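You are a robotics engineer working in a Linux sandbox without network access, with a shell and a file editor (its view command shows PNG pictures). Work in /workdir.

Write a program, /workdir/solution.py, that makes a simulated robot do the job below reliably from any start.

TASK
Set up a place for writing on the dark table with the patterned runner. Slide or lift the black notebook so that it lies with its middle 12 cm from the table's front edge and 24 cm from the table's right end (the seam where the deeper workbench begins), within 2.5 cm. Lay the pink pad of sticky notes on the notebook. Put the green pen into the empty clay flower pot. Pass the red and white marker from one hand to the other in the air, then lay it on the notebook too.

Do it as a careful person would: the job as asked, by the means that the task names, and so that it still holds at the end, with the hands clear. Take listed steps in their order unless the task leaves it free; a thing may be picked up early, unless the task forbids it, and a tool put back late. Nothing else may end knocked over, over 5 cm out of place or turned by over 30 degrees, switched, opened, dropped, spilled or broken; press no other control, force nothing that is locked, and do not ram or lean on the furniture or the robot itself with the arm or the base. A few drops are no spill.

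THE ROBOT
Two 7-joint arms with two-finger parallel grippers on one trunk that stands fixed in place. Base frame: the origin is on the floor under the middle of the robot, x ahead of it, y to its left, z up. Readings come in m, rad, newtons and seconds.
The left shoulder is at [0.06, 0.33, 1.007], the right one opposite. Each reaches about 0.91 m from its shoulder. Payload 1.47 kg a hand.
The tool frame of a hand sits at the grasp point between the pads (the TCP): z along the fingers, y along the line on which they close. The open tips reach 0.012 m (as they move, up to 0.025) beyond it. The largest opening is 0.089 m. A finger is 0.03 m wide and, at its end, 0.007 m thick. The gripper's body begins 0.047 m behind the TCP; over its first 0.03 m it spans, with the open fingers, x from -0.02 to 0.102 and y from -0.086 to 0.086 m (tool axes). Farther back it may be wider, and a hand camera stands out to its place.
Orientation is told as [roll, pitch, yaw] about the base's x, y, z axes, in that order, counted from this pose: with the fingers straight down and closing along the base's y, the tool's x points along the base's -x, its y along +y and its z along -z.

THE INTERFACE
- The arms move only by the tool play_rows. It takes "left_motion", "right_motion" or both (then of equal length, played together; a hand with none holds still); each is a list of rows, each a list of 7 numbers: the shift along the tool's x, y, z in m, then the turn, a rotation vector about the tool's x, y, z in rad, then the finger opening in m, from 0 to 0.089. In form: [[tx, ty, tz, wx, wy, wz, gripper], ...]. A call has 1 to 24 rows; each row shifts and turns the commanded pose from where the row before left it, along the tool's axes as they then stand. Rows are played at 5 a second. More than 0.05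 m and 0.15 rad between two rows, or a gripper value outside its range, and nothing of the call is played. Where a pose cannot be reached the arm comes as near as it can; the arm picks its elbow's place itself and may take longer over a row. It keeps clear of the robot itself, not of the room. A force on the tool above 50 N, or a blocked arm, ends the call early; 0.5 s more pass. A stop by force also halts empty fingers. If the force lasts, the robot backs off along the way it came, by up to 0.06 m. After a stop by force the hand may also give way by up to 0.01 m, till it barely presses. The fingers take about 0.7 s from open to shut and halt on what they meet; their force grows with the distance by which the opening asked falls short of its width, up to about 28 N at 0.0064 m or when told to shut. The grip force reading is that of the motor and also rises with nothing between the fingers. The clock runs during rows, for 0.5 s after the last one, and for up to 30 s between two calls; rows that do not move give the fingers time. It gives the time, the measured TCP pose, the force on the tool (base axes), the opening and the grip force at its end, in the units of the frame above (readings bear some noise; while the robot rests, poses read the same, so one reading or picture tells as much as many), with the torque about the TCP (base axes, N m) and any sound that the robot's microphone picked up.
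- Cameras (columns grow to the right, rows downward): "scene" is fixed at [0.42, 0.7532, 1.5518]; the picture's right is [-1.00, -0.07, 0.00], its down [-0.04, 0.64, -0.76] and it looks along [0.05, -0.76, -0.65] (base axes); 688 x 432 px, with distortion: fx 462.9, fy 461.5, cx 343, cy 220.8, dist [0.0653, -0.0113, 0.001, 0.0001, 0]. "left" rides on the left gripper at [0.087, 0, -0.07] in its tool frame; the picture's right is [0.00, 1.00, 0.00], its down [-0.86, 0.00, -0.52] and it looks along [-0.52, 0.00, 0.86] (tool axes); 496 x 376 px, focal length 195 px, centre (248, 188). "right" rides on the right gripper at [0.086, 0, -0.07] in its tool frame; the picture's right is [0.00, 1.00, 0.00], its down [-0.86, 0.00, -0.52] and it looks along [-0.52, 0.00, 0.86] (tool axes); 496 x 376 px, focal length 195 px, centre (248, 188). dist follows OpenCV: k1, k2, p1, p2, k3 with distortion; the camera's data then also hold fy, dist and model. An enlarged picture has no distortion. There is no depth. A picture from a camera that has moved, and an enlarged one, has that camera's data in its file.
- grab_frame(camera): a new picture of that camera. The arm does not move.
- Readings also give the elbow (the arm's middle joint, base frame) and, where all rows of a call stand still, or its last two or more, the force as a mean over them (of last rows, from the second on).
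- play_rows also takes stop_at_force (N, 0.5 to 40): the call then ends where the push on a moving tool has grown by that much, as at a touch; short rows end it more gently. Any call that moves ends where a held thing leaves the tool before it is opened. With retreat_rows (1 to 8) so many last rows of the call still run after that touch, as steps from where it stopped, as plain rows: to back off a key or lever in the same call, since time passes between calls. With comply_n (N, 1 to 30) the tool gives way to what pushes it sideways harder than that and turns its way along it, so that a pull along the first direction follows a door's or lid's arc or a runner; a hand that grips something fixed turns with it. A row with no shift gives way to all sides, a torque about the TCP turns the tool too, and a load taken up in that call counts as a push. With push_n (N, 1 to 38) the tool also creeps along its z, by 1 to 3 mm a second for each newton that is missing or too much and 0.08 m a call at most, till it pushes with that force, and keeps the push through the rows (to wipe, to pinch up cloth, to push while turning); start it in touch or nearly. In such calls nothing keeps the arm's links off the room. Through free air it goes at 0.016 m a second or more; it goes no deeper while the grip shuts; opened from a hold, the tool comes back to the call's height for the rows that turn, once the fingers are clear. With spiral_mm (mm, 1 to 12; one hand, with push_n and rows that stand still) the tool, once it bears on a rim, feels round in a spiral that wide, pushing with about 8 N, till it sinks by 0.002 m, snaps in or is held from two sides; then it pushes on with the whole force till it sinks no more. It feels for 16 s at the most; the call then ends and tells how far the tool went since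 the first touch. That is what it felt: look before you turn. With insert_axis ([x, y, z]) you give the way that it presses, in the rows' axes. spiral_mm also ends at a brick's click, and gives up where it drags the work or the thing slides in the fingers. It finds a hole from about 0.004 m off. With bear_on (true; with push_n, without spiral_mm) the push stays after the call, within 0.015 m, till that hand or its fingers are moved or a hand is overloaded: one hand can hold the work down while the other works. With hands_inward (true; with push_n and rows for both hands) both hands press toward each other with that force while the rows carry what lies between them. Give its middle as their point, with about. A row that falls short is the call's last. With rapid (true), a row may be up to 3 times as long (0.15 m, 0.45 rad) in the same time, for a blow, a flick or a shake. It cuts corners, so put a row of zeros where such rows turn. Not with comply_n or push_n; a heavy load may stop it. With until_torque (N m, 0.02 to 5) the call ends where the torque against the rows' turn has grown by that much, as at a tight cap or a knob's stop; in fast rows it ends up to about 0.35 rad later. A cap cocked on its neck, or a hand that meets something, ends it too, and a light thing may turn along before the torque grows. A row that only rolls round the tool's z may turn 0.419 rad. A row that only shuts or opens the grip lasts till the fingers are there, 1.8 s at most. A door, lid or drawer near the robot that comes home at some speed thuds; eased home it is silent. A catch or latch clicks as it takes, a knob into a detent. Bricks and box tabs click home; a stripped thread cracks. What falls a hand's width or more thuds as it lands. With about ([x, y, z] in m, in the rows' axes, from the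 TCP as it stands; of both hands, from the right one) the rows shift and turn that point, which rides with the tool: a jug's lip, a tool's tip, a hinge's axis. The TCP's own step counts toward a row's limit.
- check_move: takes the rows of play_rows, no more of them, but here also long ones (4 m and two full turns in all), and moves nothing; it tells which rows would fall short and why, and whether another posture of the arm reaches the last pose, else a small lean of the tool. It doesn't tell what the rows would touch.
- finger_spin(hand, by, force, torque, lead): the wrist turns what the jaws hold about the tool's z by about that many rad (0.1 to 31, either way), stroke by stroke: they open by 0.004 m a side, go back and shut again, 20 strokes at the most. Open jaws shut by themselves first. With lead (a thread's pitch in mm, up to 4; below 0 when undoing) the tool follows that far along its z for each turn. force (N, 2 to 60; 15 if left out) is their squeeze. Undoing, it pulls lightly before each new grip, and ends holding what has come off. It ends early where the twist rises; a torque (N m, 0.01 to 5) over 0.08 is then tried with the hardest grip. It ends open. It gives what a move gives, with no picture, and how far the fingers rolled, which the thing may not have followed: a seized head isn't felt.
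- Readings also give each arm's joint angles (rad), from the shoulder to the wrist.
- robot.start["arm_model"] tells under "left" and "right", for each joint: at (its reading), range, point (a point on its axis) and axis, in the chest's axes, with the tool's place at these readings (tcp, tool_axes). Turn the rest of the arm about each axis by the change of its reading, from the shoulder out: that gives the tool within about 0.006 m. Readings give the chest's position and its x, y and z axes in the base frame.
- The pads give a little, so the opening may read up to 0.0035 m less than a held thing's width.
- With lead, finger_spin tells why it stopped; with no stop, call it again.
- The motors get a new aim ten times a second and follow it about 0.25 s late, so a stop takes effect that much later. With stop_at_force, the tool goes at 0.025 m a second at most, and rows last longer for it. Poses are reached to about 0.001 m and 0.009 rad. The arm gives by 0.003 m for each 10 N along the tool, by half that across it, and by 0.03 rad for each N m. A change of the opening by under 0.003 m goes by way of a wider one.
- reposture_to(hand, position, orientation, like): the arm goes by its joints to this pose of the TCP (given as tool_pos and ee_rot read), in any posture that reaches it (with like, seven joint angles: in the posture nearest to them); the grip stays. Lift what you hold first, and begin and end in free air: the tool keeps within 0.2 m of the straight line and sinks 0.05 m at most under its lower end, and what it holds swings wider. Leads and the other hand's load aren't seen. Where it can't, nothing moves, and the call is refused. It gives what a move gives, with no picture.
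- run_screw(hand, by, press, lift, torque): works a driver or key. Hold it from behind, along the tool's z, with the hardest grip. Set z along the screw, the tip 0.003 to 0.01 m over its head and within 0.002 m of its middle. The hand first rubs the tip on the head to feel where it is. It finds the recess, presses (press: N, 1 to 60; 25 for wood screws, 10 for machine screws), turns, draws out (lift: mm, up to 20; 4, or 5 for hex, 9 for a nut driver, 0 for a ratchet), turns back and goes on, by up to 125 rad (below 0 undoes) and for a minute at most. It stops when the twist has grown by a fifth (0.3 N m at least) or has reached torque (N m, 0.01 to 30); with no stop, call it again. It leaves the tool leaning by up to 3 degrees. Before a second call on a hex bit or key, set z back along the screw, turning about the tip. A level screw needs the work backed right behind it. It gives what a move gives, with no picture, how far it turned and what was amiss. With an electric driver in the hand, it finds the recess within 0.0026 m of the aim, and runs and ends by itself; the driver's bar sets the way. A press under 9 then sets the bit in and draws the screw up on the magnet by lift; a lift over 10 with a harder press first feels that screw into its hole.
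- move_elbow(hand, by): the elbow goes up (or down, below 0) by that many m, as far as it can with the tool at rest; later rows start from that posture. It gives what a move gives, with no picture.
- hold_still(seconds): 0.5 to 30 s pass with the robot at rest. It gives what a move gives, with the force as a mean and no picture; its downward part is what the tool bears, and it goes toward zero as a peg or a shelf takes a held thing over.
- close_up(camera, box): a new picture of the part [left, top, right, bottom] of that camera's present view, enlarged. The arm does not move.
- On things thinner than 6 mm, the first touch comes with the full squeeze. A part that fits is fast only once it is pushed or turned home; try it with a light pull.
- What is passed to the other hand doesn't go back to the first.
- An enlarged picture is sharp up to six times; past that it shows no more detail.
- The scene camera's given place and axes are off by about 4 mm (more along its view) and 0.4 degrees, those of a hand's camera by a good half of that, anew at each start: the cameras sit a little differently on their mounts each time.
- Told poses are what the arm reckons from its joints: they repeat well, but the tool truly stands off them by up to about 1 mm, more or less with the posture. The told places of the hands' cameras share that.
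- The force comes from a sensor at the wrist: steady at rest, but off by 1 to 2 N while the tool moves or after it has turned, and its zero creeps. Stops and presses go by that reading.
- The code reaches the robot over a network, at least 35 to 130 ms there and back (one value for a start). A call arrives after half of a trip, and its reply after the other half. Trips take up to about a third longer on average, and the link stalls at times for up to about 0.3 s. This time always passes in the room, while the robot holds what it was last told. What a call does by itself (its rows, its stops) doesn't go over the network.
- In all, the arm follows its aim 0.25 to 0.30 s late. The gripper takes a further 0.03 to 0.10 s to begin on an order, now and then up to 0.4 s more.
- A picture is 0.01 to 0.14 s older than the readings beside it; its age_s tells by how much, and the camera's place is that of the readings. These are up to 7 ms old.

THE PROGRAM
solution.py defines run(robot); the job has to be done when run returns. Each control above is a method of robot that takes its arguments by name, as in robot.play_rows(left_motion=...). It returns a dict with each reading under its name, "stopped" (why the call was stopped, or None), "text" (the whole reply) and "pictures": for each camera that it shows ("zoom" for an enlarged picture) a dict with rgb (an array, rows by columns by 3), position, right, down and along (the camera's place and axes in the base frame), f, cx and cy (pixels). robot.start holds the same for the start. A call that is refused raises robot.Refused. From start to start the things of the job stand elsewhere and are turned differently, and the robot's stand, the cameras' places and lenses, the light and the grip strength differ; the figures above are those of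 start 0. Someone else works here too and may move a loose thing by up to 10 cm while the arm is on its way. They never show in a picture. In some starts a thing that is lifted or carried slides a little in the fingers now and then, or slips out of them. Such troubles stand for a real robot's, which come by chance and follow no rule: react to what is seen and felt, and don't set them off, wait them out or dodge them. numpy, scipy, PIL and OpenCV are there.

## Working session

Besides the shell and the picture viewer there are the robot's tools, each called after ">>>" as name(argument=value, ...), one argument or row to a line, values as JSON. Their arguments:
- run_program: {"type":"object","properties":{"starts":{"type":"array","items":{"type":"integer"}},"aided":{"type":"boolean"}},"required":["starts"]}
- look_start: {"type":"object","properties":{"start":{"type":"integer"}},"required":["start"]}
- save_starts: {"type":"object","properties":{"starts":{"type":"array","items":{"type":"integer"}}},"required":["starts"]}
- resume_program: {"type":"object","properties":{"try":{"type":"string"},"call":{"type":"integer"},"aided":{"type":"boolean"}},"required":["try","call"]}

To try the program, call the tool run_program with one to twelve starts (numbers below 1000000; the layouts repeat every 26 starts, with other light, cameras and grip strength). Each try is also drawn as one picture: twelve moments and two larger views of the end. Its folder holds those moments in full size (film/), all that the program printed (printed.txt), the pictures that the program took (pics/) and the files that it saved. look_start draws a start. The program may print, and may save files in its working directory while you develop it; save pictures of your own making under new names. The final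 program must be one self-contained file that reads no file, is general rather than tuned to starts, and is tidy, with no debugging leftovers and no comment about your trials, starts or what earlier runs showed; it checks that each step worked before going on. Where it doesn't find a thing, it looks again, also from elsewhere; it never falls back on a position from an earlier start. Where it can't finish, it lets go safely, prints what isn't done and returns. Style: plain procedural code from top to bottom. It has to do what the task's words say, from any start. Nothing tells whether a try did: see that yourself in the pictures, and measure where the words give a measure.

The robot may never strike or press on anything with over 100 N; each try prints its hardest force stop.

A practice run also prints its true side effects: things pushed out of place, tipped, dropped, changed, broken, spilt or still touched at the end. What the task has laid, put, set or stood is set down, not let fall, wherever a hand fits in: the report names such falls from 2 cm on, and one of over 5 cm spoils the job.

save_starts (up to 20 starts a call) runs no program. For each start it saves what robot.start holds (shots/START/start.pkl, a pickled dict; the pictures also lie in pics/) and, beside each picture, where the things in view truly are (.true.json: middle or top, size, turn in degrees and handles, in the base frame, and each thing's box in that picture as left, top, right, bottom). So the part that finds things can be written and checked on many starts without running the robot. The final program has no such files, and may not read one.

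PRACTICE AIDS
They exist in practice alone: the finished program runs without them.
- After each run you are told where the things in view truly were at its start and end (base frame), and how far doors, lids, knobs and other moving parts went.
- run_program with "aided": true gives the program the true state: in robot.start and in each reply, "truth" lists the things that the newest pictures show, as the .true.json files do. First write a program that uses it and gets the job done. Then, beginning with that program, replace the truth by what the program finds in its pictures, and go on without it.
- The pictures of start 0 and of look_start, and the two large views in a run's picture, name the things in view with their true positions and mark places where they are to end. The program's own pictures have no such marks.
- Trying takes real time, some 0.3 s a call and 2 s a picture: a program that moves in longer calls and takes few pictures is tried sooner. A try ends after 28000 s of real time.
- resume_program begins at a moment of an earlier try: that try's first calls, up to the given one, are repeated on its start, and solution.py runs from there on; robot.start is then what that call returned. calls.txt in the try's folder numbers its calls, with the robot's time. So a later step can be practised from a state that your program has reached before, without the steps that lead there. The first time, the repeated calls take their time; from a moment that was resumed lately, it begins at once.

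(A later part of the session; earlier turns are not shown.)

>>> run_program(
  starts=[8,9,10,12,14,15,17,19,20,21,22,23],
  aided=true,
)

```text
start 8: the program ran to its end; ended at 287 s after 168 calls; force stops 0; side effects: none; picture: runs/011_start8/film.png
truly, at the start (base frame, m): black notebook middle [0.45, 0.121, 0.909], turned 0.0 degrees; dark table top top [0.49, -0.17, 0.9], turned -90.0 degrees; sticky notes middle [0.627, 0.174, 0.905], turned 171.0 degrees; pen middle [0.437, 0.354, 0.905], turned 124.0 degrees; clay plant pot middle [0.65, 0.03, 0.95], turned -90.0 degrees; marker pen middle [0.682, -0.137, 0.909], turned -5.0 degrees; notebook cover middle [0.451, 0.121, 0.917], turned to -0.0 degrees (shut 0.0, open 178.0); elastic band middle [0.502, 0.121, 0.918], slid to -0.0 (shut 0.0, open 0.029); hex driver middle [0.516, 0.443, 0.908], turned -86.0 degrees; hex driver middle [0.515, 0.461, 0.908], turned -88.0 degrees
truly, at the end (base frame, m): black notebook middle [0.523, -0.146, 0.909], turned 0.0 degrees; dark table top top [0.49, -0.17, 0.9], turned -90.0 degrees; sticky notes middle [0.518, -0.097, 0.923], turned 180.0 degrees; pen middle [0.655, 0.017, 0.965], turned 116.0 degrees; clay plant pot middle [0.65, 0.03, 0.95], turned -90.0 degrees; marker pen middle [0.523, -0.189, 0.929], turned 179.0 degrees; hex driver middle [0.516, 0.443, 0.908], turned -86.0 degrees; hex driver middle [0.515, 0.461, 0.908], turned -88.0 degrees; hex driver middle [0.514, 0.481, 0.908], turned -88.0 degrees; hex driver middle [0.512, 0.5, 0.908], turned -88.0 degrees; bottle opener middle [0.455, -0.346, 0.906], turned -146.0 degrees; key ring middle [0.487, -0.325, 0.903], turned to -0.5 degrees (shut -5.0, open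 150.0); red battery lead middle [0.67, 0.42, 0.992]; black battery lead middle [0.675, 0.419, 0.995]; pack A yellow plug middle [0.672, 0.476, 0.992], turned 7.0 degrees; nut bag middle [0.449, 0.706, 0.929], turned -43.0 degrees
truly, parts that move: notebook cover turns from 0 (shut) to 178 (open) degrees: -0 at the start, -0 to -0 on the way, -0 at the end; elastic band slides from 0 (shut) to 29 (open) mm: -0 at the start, -0 to 0.4 on the way, 0.4 at the end; key ring turns from -5 (shut) to 150 (open) degrees: -0.5 at the start, -0.5 to -0.5 on the way, -0.5 at the end; carton outer flap turns from 0 (shut) to 110 (open) degrees: 112 at the start, 112 to 112 on the way, 112 at the end; carton inner flap turns from 0 (shut) to 110 (open) degrees: 122 at the start, 107 to 122 on the way, 122 at the end; toadstool garden turns from 0 (shut) to 360 (open) degrees: -0 at the start, -0 to -0 on the way, -0 at the end; carton inner flap turns from 0 (shut) to 110 (open) degrees: 122 at the start, 122 to 122 on the way, 122 at the end; carton inner flap turns from 0 (shut) to 110 (open) degrees: 107 at the start, 107 to 107 on the way, 107 at the end

start 9: the program ran to its end; ended at 282 s after 169 calls; force stops 0; side effects: none; picture: runs/011_start9/film.png
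truly, at the start (base frame, m): black notebook middle [0.5, 0.171, 0.909], turned 0.0 degrees; dark table top top [0.54, -0.12, 0.9], turned -90.0 degrees; sticky notes middle [0.677, 0.21, 0.905], turned 81.0 degrees; pen middle [0.614, 0.372, 0.905], turned 72.0 degrees; clay plant pot middle [0.7, 0.08, 0.95], turned -90.0 degrees; marker pen middle [0.704, -0.262, 0.909], turned -109.0 degrees; notebook cover middle [0.501, 0.171, 0.917], turned to -0.0 degrees (shut 0.0, open 178.0); bottle opener middle [0.505, -0.296, 0.906], turned -146.0 degrees; key ring middle [0.536, -0.275, 0.903], turned to -0.5 degrees (shut -5.0, open 150.0); elastic band middle [0.553, 0.171, 0.918], slid to -0.0 (shut 0.0, open 0.029)
truly, at the end (base frame, m): black notebook middle [0.572, -0.102, 0.909], turned 0.0 degrees; dark table top top [0.54, -0.12, 0.9], turned -90.0 degrees; sticky notes middle [0.569, -0.052, 0.923], turned 89.0 degrees; pen middle [0.704, 0.067, 0.966], turned 110.0 degrees; clay plant pot middle [0.7, 0.08, 0.95], turned -90.0 degrees; marker pen middle [0.574, -0.144, 0.929], turned 180.0 degrees; hex driver middle [0.566, 0.492, 0.908], turned -86.0 degrees; hex driver middle [0.565, 0.511, 0.908], turned -88.0 degrees; hex driver middle [0.564, 0.53, 0.908], turned -88.0 degrees; bottle opener middle [0.505, -0.296, 0.906], turned -146.0 degrees; hex driver middle [0.563, 0.549, 0.908], turned -88.0 degrees; key ring middle [0.536, -0.275, 0.903], turned to -0.5 degrees (shut -5.0, open 150.0); red battery lead middle [0.72, 0.47, 0.992]; black battery lead middle [0.725, 0.469, 0.995]; pack A yellow plug middle [0.722, 0.526, 0.992], turned 7.0 degrees; narrow battery strap middle [0.687, 0.351, 0.903], turned -95.0 degrees
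truly, parts that move: notebook cover turns from 0 (shut) to 178 (open) degrees: -0 at the start, -0 to -0 on the way, -0 at the end; key ring turns from -5 (shut) to 150 (open) degrees: -0.5 at the start, -0.5 to -0.5 on the way, -0.5 at the end; elastic band slides from 0 (shut) to 29 (open) mm: -0 at the start, -0 to 0.5 on the way, 0.5 at the end; carton outer flap turns from 0 (shut) to 110 (open) degrees: 112 at the start, 112 to 112 on the way, 112 at the end; carton inner flap turns from 0 (shut) to 110 (open) degrees: 122 at the start, 107 to 122 on the way, 122 at the end; toadstool garden turns from 0 (shut) to 360 (open) degrees: -0 at the start, -0 to -0 on the way, -0 at the end; winding key turns from 0 (shut) to 190 (open) degrees: -0 at the start, -0 to -0 on the way, -0 at the end; carton outer flap turns from 0 (shut) to 110 (open) degrees: 112 at the start, 112 to 112 on the way, 112 at the end

start 10: the program ran to its end; ended at 291 s after 172 calls; force stops 0; side effects: none; picture: runs/011_start10/film.png
truly, at the start (base frame, m): black notebook middle [0.5, 0.121, 0.909], turned 0.0 degrees; dark table top top [0.54, -0.17, 0.9], turned -90.0 degrees; sticky notes middle [0.637, 0.176, 0.905], turned 169.0 degrees; pen middle [0.598, 0.315, 0.905], turned 123.0 degrees; clay plant pot middle [0.657, 0.042, 0.95], turned 88.0 degrees; marker pen middle [0.691, -0.358, 0.909], turned 171.0 degrees; notebook cover middle [0.501, 0.121, 0.917], turned to -0.0 degrees (shut 0.0, open 178.0); elastic band middle [0.553, 0.121, 0.918], slid to -0.0 (shut 0.0, open 0.029)
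truly, at the end (base frame, m): black notebook middle [0.573, -0.149, 0.909], turned 1.0 degrees; dark table top top [0.54, -0.17, 0.9], turned -90.0 degrees; sticky notes middle [0.569, -0.101, 0.923], turned -179.0 degrees; pen middle [0.662, 0.029, 0.966], turned 114.0 degrees; clay plant pot middle [0.657, 0.042, 0.95], turned 88.0 degrees; marker pen middle [0.575, -0.207, 0.929], turned -165.0 degrees; hex driver middle [0.566, 0.442, 0.908], turned -86.0 degrees; hex driver middle [0.565, 0.461, 0.908], turned -88.0 degrees; hex driver middle [0.564, 0.48, 0.908], turned -88.0 degrees; bottle opener middle [0.505, -0.346, 0.906], turned -146.0 degrees; hex driver middle [0.563, 0.499, 0.908], turned -88.0 degrees; key ring middle [0.536, -0.325, 0.903], turned to -0.5 degrees (shut -5.0, open 150.0); red battery lead middle [0.72, 0.42, 0.992]; black battery lead middle [0.725, 0.419, 0.995]; balance lead middle [0.726, 0.41, 0.979]; notebook cover middle [0.574, -0.149, 0.917], turned to -0.0 degrees (shut 0.0, open 178.0)
truly, parts that move: notebook cover turns from 0 (shut) to 178 (open) degrees: -0 at the start, -0 to -0 on the way, -0 at the end; elastic band slides from 0 (shut) to 29 (open) mm: -0 at the start, -0 to -0 on the way, 0 at the end; carton outer flap turns from 0 (shut) to 110 (open) degrees: 112 at the start, 112 to 112 on the way, 112 at the end; carton inner flap turns from 0 (shut) to 110 (open) degrees: 122 at the start, 107 to 122 on the way, 122 at the end; toadstool garden turns from 0 (shut) to 360 (open) degrees: -0 at the start, -0 to -0 on the way, -0 at the end; key ring turns from -5 (shut) to 150 (open) degrees: -0.5 at the start, -0.5 to -0.5 on the way, -0.5 at the end; carton inner flap turns from 0 (shut) to 110 (open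) degrees: 107 at the start, 107 to 107 on the way, 107 at the end; carton inner flap turns from 0 (shut) to 110 (open) degrees: 122 at the start, 122 to 122 on the way, 122 at the end

start 12: the program ran to its end; ended at 284 s after 169 calls; force stops 0; side effects: none; picture: runs/011_start12/film.png
truly, at the start (base frame, m): black notebook middle [0.55, 0.121, 0.909], turned 0.0 degrees; dark table top top [0.59, -0.17, 0.9], turned -90.0 degrees; sticky notes middle [0.714, 0.168, 0.905], turned 166.0 degrees; pen middle [0.619, 0.325, 0.905], turned -60.0 degrees; clay plant pot middle [0.75, 0.03, 0.95], turned -90.0 degrees; marker pen middle [0.746, -0.364, 0.909], turned 167.0 degrees
truly, at the end (base frame, m): black notebook middle [0.622, -0.151, 0.909], turned 0.0 degrees; dark table top top [0.59, -0.17, 0.9], turned -90.0 degrees; sticky notes middle [0.601, -0.091, 0.923], turned -180.0 degrees; pen middle [0.754, 0.016, 0.965], turned 115.0 degrees; clay plant pot middle [0.75, 0.03, 0.95], turned -90.0 degrees; marker pen middle [0.619, -0.192, 0.929], turned -1.0 degrees; hex driver middle [0.616, 0.442, 0.908], turned -86.0 degrees; hex driver middle [0.615, 0.461, 0.908], turned -88.0 degrees; hex driver middle [0.614, 0.48, 0.908], turned -88.0 degrees; bottle opener middle [0.555, -0.346, 0.906], turned -146.0 degrees
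truly, parts that move: carton outer flap turns from 0 (shut) to 110 (open) degrees: 112 at the start, 112 to 112 on the way, 112 at the end; notebook cover turns from 0 (shut) to 178 (open) degrees: -0 at the start, -0 to -0 on the way, -0 at the end; elastic band slides from 0 (shut) to 29 (open) mm: -0 at the start, -0 to -0 on the way, -0 at the end; carton inner flap turns from 0 (shut) to 110 (open) degrees: 122 at the start, 107 to 122 on the way, 107 at the end; toadstool garden turns from 0 (shut) to 360 (open) degrees: -0 at the start, -0 to -0 on the way, -0 at the end; key ring turns from -5 (shut) to 150 (open) degrees: -0.5 at the start, -0.5 to -0.5 on the way, -0.5 at the end; winding key turns from 0 (shut) to 190 (open) degrees: -0 at the start, -0 to -0 on the way, -0 at the end; carton inner flap turns from 0 (shut) to 110 (open) degrees: 107 at the start, 107 to 107 on the way, 107 at the end

start 14: the program ran to its end; ended at 345 s after 213 calls; force stops 0; side effects: none; picture: runs/011_start14/film.png
truly, at the start (base frame, m): black notebook middle [0.5, 0.121, 0.909], turned 0.0 degrees; dark table top top [0.54, -0.17, 0.9], turned -90.0 degrees; sticky notes middle [0.65, 0.18, 0.905], turned -90.0 degrees; pen middle [0.507, 0.335, 0.905], turned -78.0 degrees; clay plant pot middle [0.7, 0.03, 0.95], turned -90.0 degrees; marker pen middle [0.733, -0.076, 0.909], turned -180.0 degrees; notebook cover middle [0.501, 0.121, 0.917], turned to -0.0 degrees (shut 0.0, open 178.0); elastic band middle [0.553, 0.121, 0.918], slid to -0.0 (shut 0.0, open 0.029); key ring middle [0.536, -0.325, 0.903], turned to -0.5 degrees (shut -5.0, open 150.0); bottle opener middle [0.505, -0.346, 0.906], turned -146.0 degrees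; hex driver middle [0.566, 0.442, 0.908], turned -86.0 degrees
truly, at the end (base frame, m): black notebook middle [0.571, -0.152, 0.909], turned 0.0 degrees; dark table top top [0.54, -0.17, 0.9], turned -90.0 degrees; sticky notes middle [0.567, -0.103, 0.923], turned -90.0 degrees; pen middle [0.708, 0.019, 0.966], turned 116.0 degrees; clay plant pot middle [0.7, 0.03, 0.95], turned -90.0 degrees; marker pen middle [0.577, -0.193, 0.927], turned -2.0 degrees; hex driver middle [0.566, 0.442, 0.908], turned -86.0 degrees; hex driver middle [0.565, 0.461, 0.908], turned -88.0 degrees; hex driver middle [0.564, 0.48, 0.908], turned -88.0 degrees; bottle opener middle [0.505, -0.346, 0.906], turned -146.0 degrees; hex driver middle [0.563, 0.499, 0.908], turned -88.0 degrees; key ring middle [0.536, -0.325, 0.903], turned to -0.5 degrees (shut -5.0, open 150.0); red battery lead middle [0.72, 0.42, 0.992]; black battery lead middle [0.725, 0.419, 0.995]; pack A yellow plug middle [0.722, 0.476, 0.992], turned 7.0 degrees; notebook cover middle [0.572, -0.152, 0.917], turned to -0.0 degrees (shut 0.0, open 178.0)
truly, parts that move: notebook cover turns from 0 (shut) to 178 (open) degrees: -0 at the start, -0 to -0 on the way, -0 at the end; elastic band slides from 0 (shut) to 29 (open) mm: -0 at the start, -0 to 1.6 on the way, 1.6 at the end; key ring turns from -5 (shut) to 150 (open) degrees: -0.5 at the start, -0.5 to -0.5 on the way, -0.5 at the end; carton outer flap turns from 0 (shut) to 110 (open) degrees: 112 at the start, 112 to 112 on the way, 112 at the end; carton inner flap turns from 0 (shut) to 110 (open) degrees: 122 at the start, 107 to 122 on the way, 122 at the end; toadstool garden turns from 0 (shut) to 360 (open) degrees: -0 at the start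, -0 to -0 on the way, -0 at the end; winding key turns from 0 (shut) to 190 (open) degrees: -0 at the start, -0 to -0 on the way, -0 at the end; carton inner flap turns from 0 (shut) to 110 (open) degrees: 107 at the start, 107 to 107 on the way, 107 at the end
Trying again to put the pen into the pot: the pen seems to have been moved
Trying again to pass the marker over and lay it on the notebook: the marker is not in the right hand

start 15: the program ran to its end; ended at 295 s after 170 calls; force stops 0; side effects: none; picture: runs/011_start15/film.png
truly, at the start (base frame, m): black notebook middle [0.5, 0.071, 0.909], turned 0.0 degrees; dark table top top [0.54, -0.22, 0.9], turned -90.0 degrees; sticky notes middle [0.627, 0.239, 0.905], turned 85.0 degrees; pen middle [0.529, 0.326, 0.905], turned -18.0 degrees; clay plant pot middle [0.733, 0.011, 0.95], turned -100.0 degrees; marker pen middle [0.719, -0.143, 0.909], turned 127.0 degrees; notebook cover middle [0.501, 0.071, 0.917], turned to -0.0 degrees (shut 0.0, open 178.0); elastic band middle [0.553, 0.071, 0.918], slid to -0.0 (shut 0.0, open 0.029); key ring middle [0.536, -0.375, 0.903], turned to -0.5 degrees (shut -5.0, open 150.0); bottle opener middle [0.505, -0.396, 0.906], turned -146.0 degrees
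truly, at the end (base frame, m): black notebook middle [0.571, -0.197, 0.909], turned 0.0 degrees; dark table top top [0.54, -0.22, 0.9], turned -90.0 degrees; sticky notes middle [0.553, -0.144, 0.923], turned 90.0 degrees; pen middle [0.743, 0.0, 0.965], turned 125.0 degrees; clay plant pot middle [0.733, 0.011, 0.95], turned -100.0 degrees; marker pen middle [0.574, -0.239, 0.929], turned -166.0 degrees; hex driver middle [0.564, 0.43, 0.908], turned -88.0 degrees; hex driver middle [0.565, 0.411, 0.908], turned -88.0 degrees; hex driver middle [0.563, 0.449, 0.908], turned -88.0 degrees; hex driver middle [0.566, 0.392, 0.908], turned -86.0 degrees; bottle opener middle [0.505, -0.396, 0.906], turned -146.0 degrees; key ring middle [0.536, -0.375, 0.903], turned to -0.5 degrees (shut -5.0, open 150.0); notebook cover middle [0.572, -0.197, 0.917], turned to -0.0 degrees (shut 0.0, open 178.0); black battery lead middle [0.725, 0.369, 0.995]; elastic band middle [0.623, -0.198, 0.918], slid to 0.0 (shut 0.0, open 0.029); battery charger middle [0.71, 0.446, 0.917], turned -75.0 degrees
truly, parts that move: notebook cover turns from 0 (shut) to 178 (open) degrees: -0 at the start, -0 to -0 on the way, -0 at the end; elastic band slides from 0 (shut) to 29 (open) mm: -0 at the start, -0 to -0 on the way, 0 at the end; key ring turns from -5 (shut) to 150 (open) degrees: -0.5 at the start, -0.5 to -0.5 on the way, -0.5 at the end; carton outer flap turns from 0 (shut) to 110 (open) degrees: 112 at the start, 112 to 112 on the way, 112 at the end; carton inner flap turns from 0 (shut) to 110 (open) degrees: 122 at the start, 107 to 122 on the way, 107 at the end; toadstool garden turns from 0 (shut) to 360 (open) degrees: -0 at the start, -0 to -0 on the way, -0 at the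 end; carton inner flap turns from 0 (shut) to 110 (open) degrees: 122 at the start, 122 to 122 on the way, 122 at the end; carton inner flap turns from 0 (shut) to 110 (open) degrees: 107 at the start, 107 to 107 on the way, 107 at the end

start 17: the program ran to its end; ended at 336 s after 209 calls; force stops 0; side effects: none; picture: runs/011_start17/film.png
truly, at the start (base frame, m): black notebook middle [0.45, 0.071, 0.909], turned 0.0 degrees; dark table top top [0.49, -0.22, 0.9], turned -90.0 degrees; sticky notes middle [0.6, 0.13, 0.905], turned -90.0 degrees; pen middle [0.597, 0.294, 0.905], turned 85.0 degrees; clay plant pot middle [0.65, -0.02, 0.95], turned -90.0 degrees; marker pen middle [0.674, -0.334, 0.909], turned 27.0 degrees; notebook cover middle [0.451, 0.071, 0.917], turned to -0.0 degrees (shut 0.0, open 178.0); elastic band middle [0.503, 0.071, 0.918], slid to -0.0 (shut 0.0, open 0.029)
truly, at the end (base frame, m): black notebook middle [0.521, -0.202, 0.909], turned 0.0 degrees; dark table top top [0.49, -0.22, 0.9], turned -90.0 degrees; sticky notes middle [0.519, -0.15, 0.923], turned -90.0 degrees; pen middle [0.653, -0.033, 0.966], turned 111.0 degrees; clay plant pot middle [0.65, -0.02, 0.95], turned -90.0 degrees; marker pen middle [0.523, -0.239, 0.929], turned 180.0 degrees; hex driver middle [0.514, 0.43, 0.908], turned -88.0 degrees; hex driver middle [0.515, 0.411, 0.908], turned -88.0 degrees; bottle opener middle [0.455, -0.396, 0.906], turned -146.0 degrees; hex driver middle [0.513, 0.449, 0.908], turned -88.0 degrees; hex driver middle [0.516, 0.392, 0.908], turned -86.0 degrees; key ring middle [0.486, -0.375, 0.903], turned to -0.5 degrees (shut -5.0, open 150.0); pack A yellow plug middle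 [0.672, 0.426, 0.992], turned 7.0 degrees; red battery lead middle [0.67, 0.37, 0.992]; black battery lead middle [0.675, 0.369, 0.995]; pack A white balance plug middle [0.67, 0.384, 0.978], turned 15.0 degrees
truly, parts that move: notebook cover turns from 0 (shut) to 178 (open) degrees: -0 at the start, -0 to -0 on the way, -0 at the end; elastic band slides from 0 (shut) to 29 (open) mm: -0 at the start, -0 to -0 on the way, 0 at the end; carton outer flap turns from 0 (shut) to 110 (open) degrees: 112 at the start, 112 to 112 on the way, 112 at the end; carton inner flap turns from 0 (shut) to 110 (open) degrees: 122 at the start, 122 to 122 on the way, 122 at the end; carton inner flap turns from 0 (shut) to 110 (open) degrees: 107 at the start, 107 to 107 on the way, 107 at the end; toadstool garden turns from 0 (shut) to 360 (open) degrees: -0 at the start, -0 to -0 on the way, -0 at the end; key ring turns from -5 (shut) to 150 (open) degrees: -0.5 at the start, -0.5 to -0.5 on the way, -0.5 at the end; carton inner flap turns from 0 (shut) to 110 (open) degrees: 122 at the start, 107 to 122 on the way, 122 at the end
Trying again to put the pen into the pot: the pen is not in the left hand
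Trying again to put the pen into the pot: the pen is not in the left hand

start 19: the program ran to its end; ended at 305 s after 178 calls; force stops 0; side effects: none; picture: runs/011_start19/film.png
truly, at the start (base frame, m): black notebook middle [0.55, 0.121, 0.909], turned 0.0 degrees; dark table top top [0.59, -0.17, 0.9], turned -90.0 degrees; sticky notes middle [0.7, 0.18, 0.905], turned -90.0 degrees; pen middle [0.603, 0.291, 0.905], turned 176.0 degrees; clay plant pot middle [0.731, 0.041, 0.95], turned 77.0 degrees; marker pen middle [0.768, -0.16, 0.909], turned -101.0 degrees; notebook cover middle [0.551, 0.121, 0.917], turned to -0.0 degrees (shut 0.0, open 178.0); elastic band middle [0.602, 0.121, 0.918], slid to -0.0 (shut 0.0, open 0.029)
truly, at the end (base frame, m): black notebook middle [0.62, -0.149, 0.909], turned 1.0 degrees; dark table top top [0.59, -0.17, 0.9], turned -90.0 degrees; sticky notes middle [0.599, -0.094, 0.923], turned -89.0 degrees; pen middle [0.739, 0.03, 0.965], turned 122.0 degrees; clay plant pot middle [0.731, 0.041, 0.95], turned 77.0 degrees; marker pen middle [0.628, -0.188, 0.927], turned 4.0 degrees; hex driver middle [0.616, 0.443, 0.908], turned -86.0 degrees; hex driver middle [0.615, 0.461, 0.908], turned -88.0 degrees; bottle opener middle [0.555, -0.346, 0.906], turned -146.0 degrees; key ring middle [0.587, -0.325, 0.903], turned to -0.5 degrees (shut -5.0, open 150.0)
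truly, parts that move: notebook cover turns from 0 (shut) to 178 (open) degrees: -0 at the start, -0 to -0 on the way, -0 at the end; elastic band slides from 0 (shut) to 29 (open) mm: -0 at the start, -0 to 1 on the way, 1 at the end; carton outer flap turns from 0 (shut) to 110 (open) degrees: 112 at the start, 112 to 112 on the way, 112 at the end; carton inner flap turns from 0 (shut) to 110 (open) degrees: 122 at the start, 107 to 122 on the way, 107 at the end; toadstool garden turns from 0 (shut) to 360 (open) degrees: -0 at the start, -0 to -0 on the way, -0 at the end; key ring turns from -5 (shut) to 150 (open) degrees: -0.5 at the start, -0.5 to -0.5 on the way, -0.5 at the end; winding key turns from 0 (shut) to 190 (open) degrees: -0 at the start, -0 to -0 on the way, -0 at the end; carton inner flap turns from 0 (shut) to 110 (open) degrees: 122 at the start, 122 to 122 on the way, 122 at the end
Trying again to slide the notebook to its place: the notebook seems to have been moved

start 20: the program ran to its end; ended at 268 s after 164 calls; force stops 0; side effects: none; picture: runs/011_start20/film.png
truly, at the start (base frame, m): black notebook middle [0.55, 0.121, 0.909], turned 0.0 degrees; dark table top top [0.59, -0.17, 0.9], turned -90.0 degrees; sticky notes middle [0.683, 0.151, 0.905], turned -82.0 degrees; pen middle [0.65, 0.318, 0.905], turned 86.0 degrees; clay plant pot middle [0.763, -0.02, 0.95], turned 92.0 degrees; marker pen middle [0.795, -0.274, 0.909], turned 51.0 degrees; notebook cover middle [0.551, 0.121, 0.917], turned to -0.0 degrees (shut 0.0, open 178.0)
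truly, at the end (base frame, m): black notebook middle [0.621, -0.151, 0.909], turned 1.0 degrees; dark table top top [0.59, -0.17, 0.9], turned -90.0 degrees; sticky notes middle [0.599, -0.095, 0.923], turned -89.0 degrees; pen middle [0.769, -0.033, 0.965], turned 113.0 degrees; clay plant pot middle [0.763, -0.02, 0.95], turned 92.0 degrees; marker pen middle [0.623, -0.195, 0.929], turned -179.0 degrees; hex driver middle [0.616, 0.443, 0.908], turned -86.0 degrees; hex driver middle [0.615, 0.461, 0.908], turned -88.0 degrees; hex driver middle [0.614, 0.481, 0.908], turned -88.0 degrees; bottle opener middle [0.555, -0.346, 0.906], turned -146.0 degrees; hex driver middle [0.612, 0.5, 0.908], turned -88.0 degrees
truly, parts that move: notebook cover turns from 0 (shut) to 178 (open) degrees: -0 at the start, -0 to -0 on the way, -0 at the end; carton outer flap turns from 0 (shut) to 110 (open) degrees: 112 at the start, 112 to 112 on the way, 112 at the end; elastic band slides from 0 (shut) to 29 (open) mm: -0 at the start, -0 to -0 on the way, 0 at the end; carton inner flap turns from 0 (shut) to 110 (open) degrees: 122 at the start, 107 to 122 on the way, 122 at the end; toadstool garden turns from 0 (shut) to 360 (open) degrees: -0 at the start, -0 to -0 on the way, -0 at the end; key ring turns from -5 (shut) to 150 (open) degrees: -0.5 at the start, -0.5 to -0.5 on the way, -0.5 at the end; winding key turns from 0 (shut) to 190 (open) degrees: -0 at the start, -0 to -0 on the way, -0 at the end; carton inner flap turns from 0 (shut) to 110 (open) degrees: 107 at the start, 107 to 107 on the way, 107 at the end

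start 21: the program ran to its end; ended at 278 s after 169 calls; force stops 0; side effects: none; picture: runs/011_start21/film.png
truly, at the start (base frame, m): black notebook middle [0.5, 0.121, 0.909], turned 0.0 degrees; dark table top top [0.54, -0.17, 0.9], turned -90.0 degrees; sticky notes middle [0.65, 0.18, 0.905], turned -90.0 degrees; pen middle [0.568, 0.309, 0.905], turned 41.0 degrees; clay plant pot middle [0.709, 0.048, 0.95], turned 178.0 degrees; marker pen middle [0.75, -0.106, 0.909], turned -78.0 degrees; notebook cover middle [0.501, 0.121, 0.917], turned to -0.0 degrees (shut 0.0, open 178.0); elastic band middle [0.553, 0.121, 0.918], slid to -0.0 (shut 0.0, open 0.029); key ring middle [0.536, -0.325, 0.903], turned to -0.5 degrees (shut -5.0, open 150.0); bottle opener middle [0.505, -0.346, 0.906], turned -146.0 degrees
truly, at the end (base frame, m): black notebook middle [0.571, -0.149, 0.909], turned 0.0 degrees; dark table top top [0.54, -0.17, 0.9], turned -90.0 degrees; sticky notes middle [0.568, -0.099, 0.923], turned -90.0 degrees; pen middle [0.718, 0.037, 0.966], turned 120.0 degrees; clay plant pot middle [0.709, 0.048, 0.95], turned 178.0 degrees; marker pen middle [0.574, -0.202, 0.927], turned 5.0 degrees; hex driver middle [0.566, 0.442, 0.908], turned -86.0 degrees; hex driver middle [0.565, 0.461, 0.908], turned -88.0 degrees; bottle opener middle [0.505, -0.346, 0.906], turned -146.0 degrees; key ring middle [0.536, -0.325, 0.903], turned to -0.5 degrees (shut -5.0, open 150.0); red battery lead middle [0.72, 0.42, 0.992]; black battery lead middle [0.725, 0.419, 0.995]; notebook cover middle [0.572, -0.149, 0.917], turned to -0.0 degrees (shut 0.0, open 178.0); battery pack middle [0.724, 0.399, 0.937], turned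 -75.0 degrees
truly, parts that move: notebook cover turns from 0 (shut) to 178 (open) degrees: -0 at the start, -0 to -0 on the way, -0 at the end; elastic band slides from 0 (shut) to 29 (open) mm: -0 at the start, -0 to 1.1 on the way, 1 at the end; key ring turns from -5 (shut) to 150 (open) degrees: -0.5 at the start, -0.5 to -0.5 on the way, -0.5 at the end; carton outer flap turns from 0 (shut) to 110 (open) degrees: 112 at the start, 112 to 112 on the way, 112 at the end; carton inner flap turns from 0 (shut) to 110 (open) degrees: 122 at the start, 107 to 122 on the way, 107 at the end; toadstool garden turns from 0 (shut) to 360 (open) degrees: -0 at the start, -0 to -0 on the way, -0 at the end; carton inner flap turns from 0 (shut) to 110 (open) degrees: 122 at the start, 122 to 122 on the way, 122 at the end; carton inner flap turns from 0 (shut) to 110 (open) degrees: 107 at the start, 107 to 107 on the way, 107 at the end

start 22: the program ran to its end; ended at 322 s after 204 calls; force stops 0; side effects: none; picture: runs/011_start22/film.png
truly, at the start (base frame, m): black notebook middle [0.5, 0.121, 0.909], turned 0.0 degrees; dark table top top [0.54, -0.17, 0.9], turned -90.0 degrees; sticky notes middle [0.65, 0.18, 0.905], turned -90.0 degrees; pen middle [0.567, 0.285, 0.905], turned 10.0 degrees; clay plant pot middle [0.724, -0.02, 0.95], turned 6.0 degrees; marker pen middle [0.748, -0.201, 0.909], turned 52.0 degrees; notebook cover middle [0.501, 0.121, 0.917], turned to -0.0 degrees (shut 0.0, open 178.0); bottle opener middle [0.505, -0.346, 0.906], turned -146.0 degrees; key ring middle [0.537, -0.325, 0.903], turned to -0.5 degrees (shut -5.0, open 150.0); elastic band middle [0.552, 0.121, 0.918], slid to -0.0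 (shut 0.0, open 0.029)
truly, at the end (base frame, m): black notebook middle [0.574, -0.151, 0.909], turned 0.0 degrees; dark table top top [0.54, -0.17, 0.9], turned -90.0 degrees; sticky notes middle [0.569, -0.104, 0.923], turned -91.0 degrees; pen middle [0.73, -0.035, 0.966], turned -60.0 degrees; clay plant pot middle [0.724, -0.02, 0.95], turned 6.0 degrees; marker pen middle [0.572, -0.206, 0.929], turned -166.0 degrees; hex driver middle [0.566, 0.443, 0.908], turned -86.0 degrees; hex driver middle [0.565, 0.461, 0.908], turned -88.0 degrees; hex driver middle [0.564, 0.481, 0.908], turned -88.0 degrees; bottle opener middle [0.505, -0.346, 0.906], turned -146.0 degrees; key ring middle [0.537, -0.325, 0.903], turned to -0.5 degrees (shut -5.0, open 150.0); notebook cover middle [0.576, -0.151, 0.917], turned to -0.0 degrees (shut 0.0, open 178.0)
truly, parts that move: notebook cover turns from 0 (shut) to 178 (open) degrees: -0 at the start, -0 to -0 on the way, -0 at the end; key ring turns from -5 (shut) to 150 (open) degrees: -0.5 at the start, -0.5 to -0.5 on the way, -0.5 at the end; elastic band slides from 0 (shut) to 29 (open) mm: -0 at the start, -0 to 0.6 on the way, 0.6 at the end; carton outer flap turns from 0 (shut) to 110 (open) degrees: 112 at the start, 112 to 112 on the way, 112 at the end; carton inner flap turns from 0 (shut) to 110 (open) degrees: 122 at the start, 122 to 122 on the way, 122 at the end; toadstool garden turns from 0 (shut) to 360 (open) degrees: -0 at the start, -0 to -0 on the way, -0 at the end; carton inner flap turns from 0 (shut) to 110 (open) degrees: 122 at the start, 122 to 122 on the way, 122 at the end; carton inner flap turns from 0 (shut) to 110 (open) degrees: 107 at the start, 107 to 107 on the way, 107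 at the end
Trying again to slide the notebook to its place: the notebook seems to have been moved
Trying again to put the pen into the pot: the pen is not in the left hand

start 23: the program ran to its end; ended at 469 s after 308 calls; force stops 0; side effects: pen on the floor; picture: runs/011_start23/film.png
truly, at the start (base frame, m): black notebook middle [0.5, 0.121, 0.909], turned 0.0 degrees; dark table top top [0.54, -0.17, 0.9], turned -90.0 degrees; sticky notes middle [0.638, 0.179, 0.905], turned -67.0 degrees; pen middle [0.554, 0.374, 0.905], turned -28.0 degrees; clay plant pot middle [0.727, 0.01, 0.95], turned 90.0 degrees; marker pen middle [0.754, -0.228, 0.909], turned 102.0 degrees; notebook cover middle [0.501, 0.121, 0.917], turned to -0.0 degrees (shut 0.0, open 178.0); elastic band middle [0.553, 0.121, 0.918], slid to -0.0 (shut 0.0, open 0.029); hex driver middle [0.566, 0.442, 0.908], turned -86.0 degrees
truly, at the end (base frame, m): black notebook middle [0.57, -0.153, 0.909], turned 1.0 degrees; dark table top top [0.54, -0.17, 0.9], turned -90.0 degrees; sticky notes middle [0.566, -0.103, 0.923], turned -90.0 degrees; clay plant pot middle [0.727, 0.01, 0.95], turned 90.0 degrees; marker pen middle [0.754, -0.228, 0.909], turned 102.0 degrees; hex driver middle [0.566, 0.442, 0.908], turned -86.0 degrees; hex driver middle [0.565, 0.461, 0.908], turned -88.0 degrees; hex driver middle [0.564, 0.48, 0.908], turned -88.0 degrees; bottle opener middle [0.505, -0.346, 0.906], turned -146.0 degrees; hex driver middle [0.563, 0.499, 0.908], turned -88.0 degrees; key ring middle [0.536, -0.325, 0.903], turned to -0.5 degrees (shut -5.0, open 150.0); red battery lead middle [0.72, 0.42, 0.992]; black battery lead middle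 [0.725, 0.419, 0.995]; pack A yellow plug middle [0.722, 0.476, 0.992], turned 7.0 degrees; notebook cover middle [0.571, -0.153, 0.917], turned to -0.0 degrees (shut 0.0, open 178.0); red battery lead middle [0.758, 0.428, 0.996]
truly, parts that move: notebook cover turns from 0 (shut) to 178 (open) degrees: -0 at the start, -0 to -0 on the way, -0 at the end; elastic band slides from 0 (shut) to 29 (open) mm: -0 at the start, -0 to -0 on the way, 0 at the end; key ring turns from -5 (shut) to 150 (open) degrees: -0.5 at the start, -0.5 to -0.5 on the way, -0.5 at the end; carton outer flap turns from 0 (shut) to 110 (open) degrees: 112 at the start, 112 to 112 on the way, 112 at the end; carton inner flap turns from 0 (shut) to 110 (open) degrees: 122 at the start, 107 to 122 on the way, 107 at the end; toadstool garden turns from 0 (shut) to 360 (open) degrees: -0 at the start, -0 to -0 on the way, -0 at the end; winding key turns from 0 (shut) to 190 (open) degrees: -0 at the start, -0 to -0 on the way, -0 at the end; carton outer flap turns from 0 (shut) to 110 (open) degrees: 112 at the start, 112 to 112 on the way, 112 at the end
Trying again to put the pen into the pot: the pen is not in the left hand
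Trying again to put the pen into the pot: the pen seems to have been moved
Trying again to put the pen into the pot: the pen is not in the left hand
Trying again to put the pen into the pot: the pen is nowhere to be seen
Trying again to put the pen into the pot: the pen is nowhere to be seen
Trying again to put the pen into the pot: the pen is nowhere to be seen
Stopping: the pen is nowhere to be seen
Not done: put the pen into the pot
Not done: pass the marker over and lay it on the notebook
```

```bash
cd /workdir; python3 S.py runs/011_start{14,17,19,22,23} | cut -c1-110; tail -12 /tmp/mock1.txt | cut -c1-160; grep -B12 -m1 "^ValueError" /tmp/mock1.txt | cut -c1-120
```

```text
== runs/011_start14 real 535.1145436763763 touch None
324 !! pick_up Error('the pen seems to have been moved')
524 TRUE marker [0.718, -0.068, 0.909] -177.0 18 INHAND [65 38 83]
525 !! glide Error('the marker is not in the right hand')
600 TRUE marker [0.718, -0.068, 0.943] -176.0 20 INHAND [11  1 -5]
== runs/011_start17 real 495.471271276474 touch None
342 TRUE pen [0.594, 0.292, 0.905] 87.0 18 INHAND [10  1 34]
343 !! glide Error('the pen is not in the left hand')
424 TRUE pen [0.589, 0.292, 0.906] 84.0 72 INHAND [ 20   3 135]
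425 !! glide Error('the pen is not in the left hand')
619 TRUE marker [0.673, -0.333, 0.943] 26.0 0 INHAND [ 7 -1 -1]
== runs/011_start19 real 452.3485221862793 touch None
154 TRUE notebook [0.57, -0.054, 0.909] 0.0 0 MOVED [-49  81   0] turn 0
164 !! draw_notebook Error('the notebook seems to have been moved')
500 TRUE marker [0.758, -0.162, 0.943] -101.0 1 INHAND [15  0 -2]
562 TRUE marker [0.628, -0.188, 0.927] 4.0 54 MOVED [ 0  2 -4] turn 3
== runs/011_start22 real 530.1732220649719 touch None
157 TRUE notebook [0.524, -0.193, 0.909] 1.0 0 MOVED [-43 -69   0] turn 1
167 !! draw_notebook Error('the notebook seems to have been moved')
374 TRUE pen [0.575, 0.286, 0.905] 10.0 0 INHAND [  7   3 166]
375 !! glide Error('the pen is not in the left hand')
== runs/011_start23 real 633.2072174549103 touch None
47 #22 t 25.4 [0.5494, 0.2197, 1.1997] w 0.0887 F [8.6, 1.2, 0.3] q [-0.1, 0.1, 0.1, 1.3, 0.5, 1.7, -1.
52 #25 t 28.5 [0.4602, 0.2003, 1.1693] w 0.0887 F [10.7, 2.2, -0.1] q [-0.3, -0.6, 0.5, 2.1, 0.2, 1.2, 
57 #28 t 31.6 [0.5599, 0.1194, 1.1693] w 0.0887 F [8.5, 1.1, -0.2] q [-0.1, 0.5, 1.0, 0.9, -0.6, 1.9, 1
85 #31 t 38.0 [0.3608, 0.4215, 1.2002] w 0.0887 F [9.0, 0.5, 0.0] q [-0.9, -0.5, 0.4, 1.8, 0.2, 1.8, 0.
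206 #66 t 99.5 [0.5569, 0.1492, 1.1299] w 0.0887 F [10.4, 0.3, 0.2] q [-0.4, 0.3, 1.0, 1.3, -0.3, 1.7, 0
219 #69 t 101.8 [0.6396, 0.1788, 0.9639] w 0.0887 F [10.7, -0.1, 0.4] q [-0.4, 0.6, 0.9, 1.4, -0.5, 1.3,
224 #71 t 103.2 [0.6376, 0.1797, 0.942] w 0.0887 F [10.5, 0.7, 0.5] q [-0.4, 0.6, 0.9, 1.5, -0.5, 1.3, 0
242 TRUE pad [0.567, -0.104, 0.949] -89.0 1 INHAND [0 0 8]
318 #97 t 143.4 [0.5187, 0.3965, 0.9697] w 0.0887 F [-8.1, -0.8, -0.1] q [-1.0, -0.0, 0.9, 2.1, 0.0, 1.1
334 TRUE pen [0.553, 0.376, 0.905] -29.0 18 INHAND [ 4 -1 34]
335 !! glide Error('the pen is not in the left hand')
404 !! pick_up Error('the pen seems to have been moved')
481 TRUE pen [0.524, 0.043, 0.017] 58.0 109 INHAND [-227   92 1106]
482 !! glide Error('the pen is not in the left hand')
487 TRUE pen [0.528, 0.047, 0.012] 59.0 127 MOVED [ 4  4 -5] turn 1
490 TRUE pen [0.529, 0.047, 0.006] 60.0 127 MOVED [ 1  0 -6] turn 1
598 !! find Error('the pen is nowhere to be seen')
715 !! find Error('the pen is nowhere to be seen')
832 !! find Error('the pen is nowhere to be seen')
960 !! find Error('the pen is nowhere to be seen')
ValueError: operands could not be broadcast together with shapes (0,) (3,) 
"""

The above exception was the direct cause of the following exception:

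Traceback (most recent call last):
  File "/workdir/mock.py", line 103, in <module>
    for n,rows,note,L in p.imap(one,eval(sys.argv[1])):
                         ~~~~~~^^^^^^^^^^^^^^^^^^^^^^^
ValueError: operands could not be broadcast together with shapes (0,) (3,) 
    result = (True, func(*args, **kwds))
                    ~~~~^^^^^^^^^^^^^^^
  File "/workdir/mock.py", line 96, in one
    with contextlib.redirect_stdout(f): run(M)
                                        ~~~^^^
  File "<string>", line 1350, in run
  File "<string>", line 1312, in work
  File "<string>", line 1180, in stand_pen
  File "<string>", line 1153, in potting_poses
  File "<string>", line 439, in ranked
  File "<string>", line 315, in unwound
ValueError: operands could not be broadcast together with shapes (0,) (3,) 
```

```bash
cd /workdir; ./L 011_start23 458,484 150; for x in "14 318,324" "23 398,404"; do set -- $x; sed -n "$2p" runs/011_start$1/log.txt | grep -E "locate" | cut -c1-150; done;  ./L 011_start22 366,376 150;  ./L 011_start17 418,425 150; grep -c . /tmp/mock2.txt; grep Stopping /tmp/mock2.txt | sed 's/([-0-9,.]*)//g; s/the [a-z]* seems to have been moved//g' | cut -c1-300; tail -1 /tmp/mock2.txt | cut -c1-100
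```

```text
 glide left ([.519 .398 .949 329 0 0]) .008
 #138 t 204.0 [.519,0.398,.949] w .031 F [0.0,0.0,-0.1] q [-2.0,-0.0,1.9,2.1,0.0,1.0,2.5] 
 glide left ([.519 .398 .925 329 0 0]) .004 {'stop_at_force': 4}
 #139 t 205.8 [.520,.398,.925] w .031 F [0.1,-0.3,-0.1] q [-2.1,-0.1,2.0,2.1,0.1,1.0,2.4] 
 take_hold left {pen [.555 .377 .905] [.859 -.512 .000] .704 .900}
 set_fingers left .000 3
 #140 t 207.2 [.520,.398,.925] w .010 F [-0.1,-0.1,-0.2] q [-2.1,-0.1,2.0,2.1,0.1,1.0,2.4] 
 TRUE pen [0.553,0.377,0.906] -31.0 42 
 #141 t 208.6 [.519,.398,.960] w .010 F [-0.3,-0.3,-0.1] q [-2.1,0.0,1.9,2.1,-0.0,1.1,2.5] 
 TRUE pen [0.552,0.378,0.942] -31.0 41 INHAND [ 3 -1 -2]
 -> left
travel left [.729 .006 1.1349 120 0 68]
 #144 t 214.4 [.605,.201,1.1756] w .010 F [7.0,0.3,0.0] q [-2.5,-0.6,2.3,0.8,0.4,1.9,0.8] 
 TRUE pen [0.575,0.176,1.156] -140.0 41 INHAND [ 2 -1 -1]
 #145 t 218.4 [.615,.062,1.175] w 0.0 F [7.0,1.2,-0.3] q [-2.5,-0.6,2.6,0.7,0.4,1.7,-0.7] stop 18: the held thing left the tool; the commanded 
 TRUE pen [0.524,0.043,0.017] 58.0 109 INHAND [-227 92 1106]
 !! glide RuntimeError('the pen is not in the left hand')
!! travel RuntimeError('the pen is not in the left hand')
find notebook right
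  locate pic20 pen [0.5082 0.3368 0.9050] (0.0400 0.0400) {'strictness': 0.8} -> {pen [0.4968 0.3782 0.9050] [-0.2857 0.9583 0.0000] 0.5712}
  locate pic25 pen [0.5537 0.3787 0.9050] (0.0400 0.0400) {'strictness': 0.8} -> {pen [0.5297 0.3959 0.9050] [-0.7749 0.6320 0.0000] 0.5996}
 #114 t 170.6 [.605,0.295,.960] w .009 F [0.0,0.2,-0.2] q [-0.2,0.3,0.3,1.7,-0.1,1.2,0.3] 
 TRUE pen [0.567,0.285,0.94] 11.0 0 INHAND [-1 2 0]
 -> left
travel left [.730 -.030 1.1315 120 0 64]
 TRUE pen [0.568,0.285,0.94] 11.0 0 
 #117 t 173.0 [.605,.295,1.0921] w 0.0 F [-0.4,0.1,1.1] q [-0.2,0.3,0.3,1.4,-0.1,1.5,0.3] stop 7: the held thing left the tool; the commanded p
 TRUE pen [0.575,0.286,0.905] 10.0 0 INHAND [ 7 3 166]
 !! glide RuntimeError('the pen is not in the left hand')
!! travel RuntimeError('the pen is not in the left hand')
 TRUE pen [0.593,0.293,0.94] 86.0 20 INHAND [ 3 -1 -1]
 -> left
travel left [.648 -.017 1.1402 120 0 64]
 #124 t 191.5 [.589,.251,1.0646] w 0.0 F [0.5,0.5,0.4] q [0.1,0.2,0.2,1.5,-0.2,1.5,-1.4] stop 7: the held thing left the tool; the commanded p
 TRUE pen [0.589,0.292,0.906] 84.0 72 INHAND [ 20 3 135]
 !! glide RuntimeError('the pen is not in the left hand')
195
2011 406/0.06 +lpad notebook@0.15,0.17 slip0.04@0.11,0.28 lay the pad : the pad is not in the left hand slide the no: it does not look done lay the pad : the pad is not in the right hand Stopping: th: the pad is not in the right hand
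2015 797/0.00 pad@0.28,0.55 pad@0.31,0.46 drag drag drag drag drag drag lay the pad :  lay the pad : the pad could not be gripped where it lay Stopping: th: the pad could not be gripped where it lay
2020 530/0.06 +lpad notebook@0.08,0.14 slip0.05@0.12,0.30 lay the pad : the pad is not in the left hand slide the no: it does not look done lay the pad : the pad is not in the right hand Stopping: th: the pad is not in the right hand
2030 440/0.06 +lpad notebook@0.10,0.16 slip0.03@0.12,0.29 notebook@0.05,0.10 lay the pad : the pad is not in the left hand slide the no: it does not look done slide the no:  lay the pad : the pad is not in the right hand Stopping: th: the pad is not in the right hand
2041 587/0.06 +lpad -lpad pen@0.04,0.63 +lpen sag slip0.10@0.27,0.43 marker@0.29,0.29 +rpen -rpen put the pen :  put the pen : the pen is not in the left hand put the pen : right noway   slide the no: right noway   Stopping: ri: right noway  
2047 1324/0.06 +lpad -lpad +lpen slip0.25@0.11,0.63 +lpen slip0.24@0.11,0.57 +lpen -lpen +rmar pad@0.12,0.39 +lmar -rmar put the pen : pen i noway   put the pen : pen i noway   lay the pad : it does not look done lay the pad :  lay the pad : the pad is not in the left hand Stopping: th: the pad is n
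2052 482/0.06 +lpad notebook@0.08,0.17 slip0.02@0.11,0.29 lay the pad : the pad is not in the left hand slide the no: it does not look done lay the pad : the pad is not in the right hand Stopping: th: the pad is not in the right hand
2063 788/0.06 pad@0.31,0.54 +lpad slip0.01@0.30,0.54 +lpad -lpad +lpen slip0.18@0.33,0.40 lay the pad :  lay the pad : the pad is not in the left hand put the pen : the pen is not in the left hand put the pen : the pen could not be gripped where it lay Stopping: th: the pen could not be gripped wher
2072 1037/0.06 +lpad -lpad +lpen -lpen +rmar slip0.11@0.10,0.17 marker@0.07,0.09 marker@0.14,0.04 pass the mar: marke noway   pass the mar:  pass the mar: the marker is not in the right hand Stopping: th: the marker is not in the right hand
2077 512/0.06 +lpad slip0.06@0.13,0.32 pad@0.14,0.41 pad@0.10,0.49 lay the pad : pad i noway   lay the pad :  lay the pad : the pad is not in the left hand Stopping: th: the pad is not in the left hand
2084 733/0.06 +lpad notebook@0.13,0.16 notebook@0.09,0.11 -lpad +lpad -lpad +lpen slip0.19@0.16,0.38 drag +rpen -rpen lay the pad : there is nothing under the pad slide the no: it does not look done put the pen : pen i noway   put the pen : the pen could not be gripped where it lay put the pen : rig
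2088 854/0.06 +lpad notebook@0.12,0.16 -lpad pad@0.06,0.57 +lpad -lpad +lpen slip0.17@0.31,0.42 lay the pad : there is nothing under the pad slide the no: it does not look done lay the pad :  put the pen : the pen is not in the left hand put the pen : the pen could not be gripped where it lay Stoppi
2093 720/0.06 pad@0.16,0.63 +lpad -lpad +lpen sag slip0.18@0.31,0.43 lay the pad :  put the pen : the pen is not in the left hand put the pen : the pen could not be gripped where it lay Stopping: th: the pen could not be gripped where it lay
2108 594/0.06 +lpad -lpad +lpen slip0.10@0.26,0.38 +rpen slip0.08@0.25,0.37 +rpen -rpen put the pen : the pen is not in the left hand put the pen : pen i noway   put the pen : right noway   slide the no: right noway   Stopping: ri: right noway  
2111 742/0.06 +lpad notebook@0.11,0.19 -lpad +rpad -rpad +lpen -lpen +rmar +lmar -rmar slip0.06@0.13,0.21 notebook@0.16,0.20 slide the no: it does not look done lay the pad : it does not look done pass the mar: marke noway   pass the mar:  slide the no: no hand can get at the notebook Stopping: no: 
2127 1503/0.06 +lpad slip0.04@0.13,0.28 +rpad -rpad pen@0.16,0.72 +lpen -lpen +rmar notebook@0.10,0.33 +lmar -rmar slip0.05@0.13,0.18 lay the pad : the pad is not in the left hand put the pen :  pass the mar: there is nothing under the marker slide the no: marke noway   pass the mar: the marker is n
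2130 510/0.06 notebook@0.07,0.24 +lpad notebook@0.14,0.18 slip0.06@0.11,0.35 slide the no:  lay the pad : pad i noway   slide the no: it does not look done lay the pad : the pad is not in the right hand Stopping: th: the pad is not in the right hand
2133 434/0.06 pad@0.16,0.53 +lpad notebook@0.12,0.15 slip0.03@0.12,0.28 lay the pad :  lay the pad : the pad is not in the left hand slide the no: it does not look done lay the pad : the pad is not in the right hand Stopping: th: the pad is not in the right hand
2160 638/0.06 +lpad -lpad +lpen sag slip0.22@0.09,0.85 +lpen sag slip0.12@0.26,0.47 +lpen -lpen put the pen : pen i noway   put the pen : the pen is not in the left hand put the pen : left  noway   slide the no: left  noway   Stopping: le: left  noway  
2184 762/0.06 pad@0.18,0.61 +lpad -lpad +lpen slip0.09@0.32,0.44 lay the pad :  put the pen : the pen is not in the left hand put the pen : the pen could not be gripped where it lay Stopping: th: the pen could not be gripped where it lay
2191 612/0.06 +lpad -lpad +lpen -lpen +rmar sag slip0.10@0.13,0.20 +rmar slip0.12@0.12,0.20 notebook@0.07,0.29 pass the mar: marke noway   pass the mar: marke noway   pass the mar:  slide the no: it does not look done slide the no: no hand can get at the notebook Stopping: no: no hand can get at the
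2199 1001/0.06 +lpad(85,0,0) slip0.06@0.14,0.54 +lpad(86,0,0) slip0.06@0.10,0.35 notebook@0.14,0.15 
```

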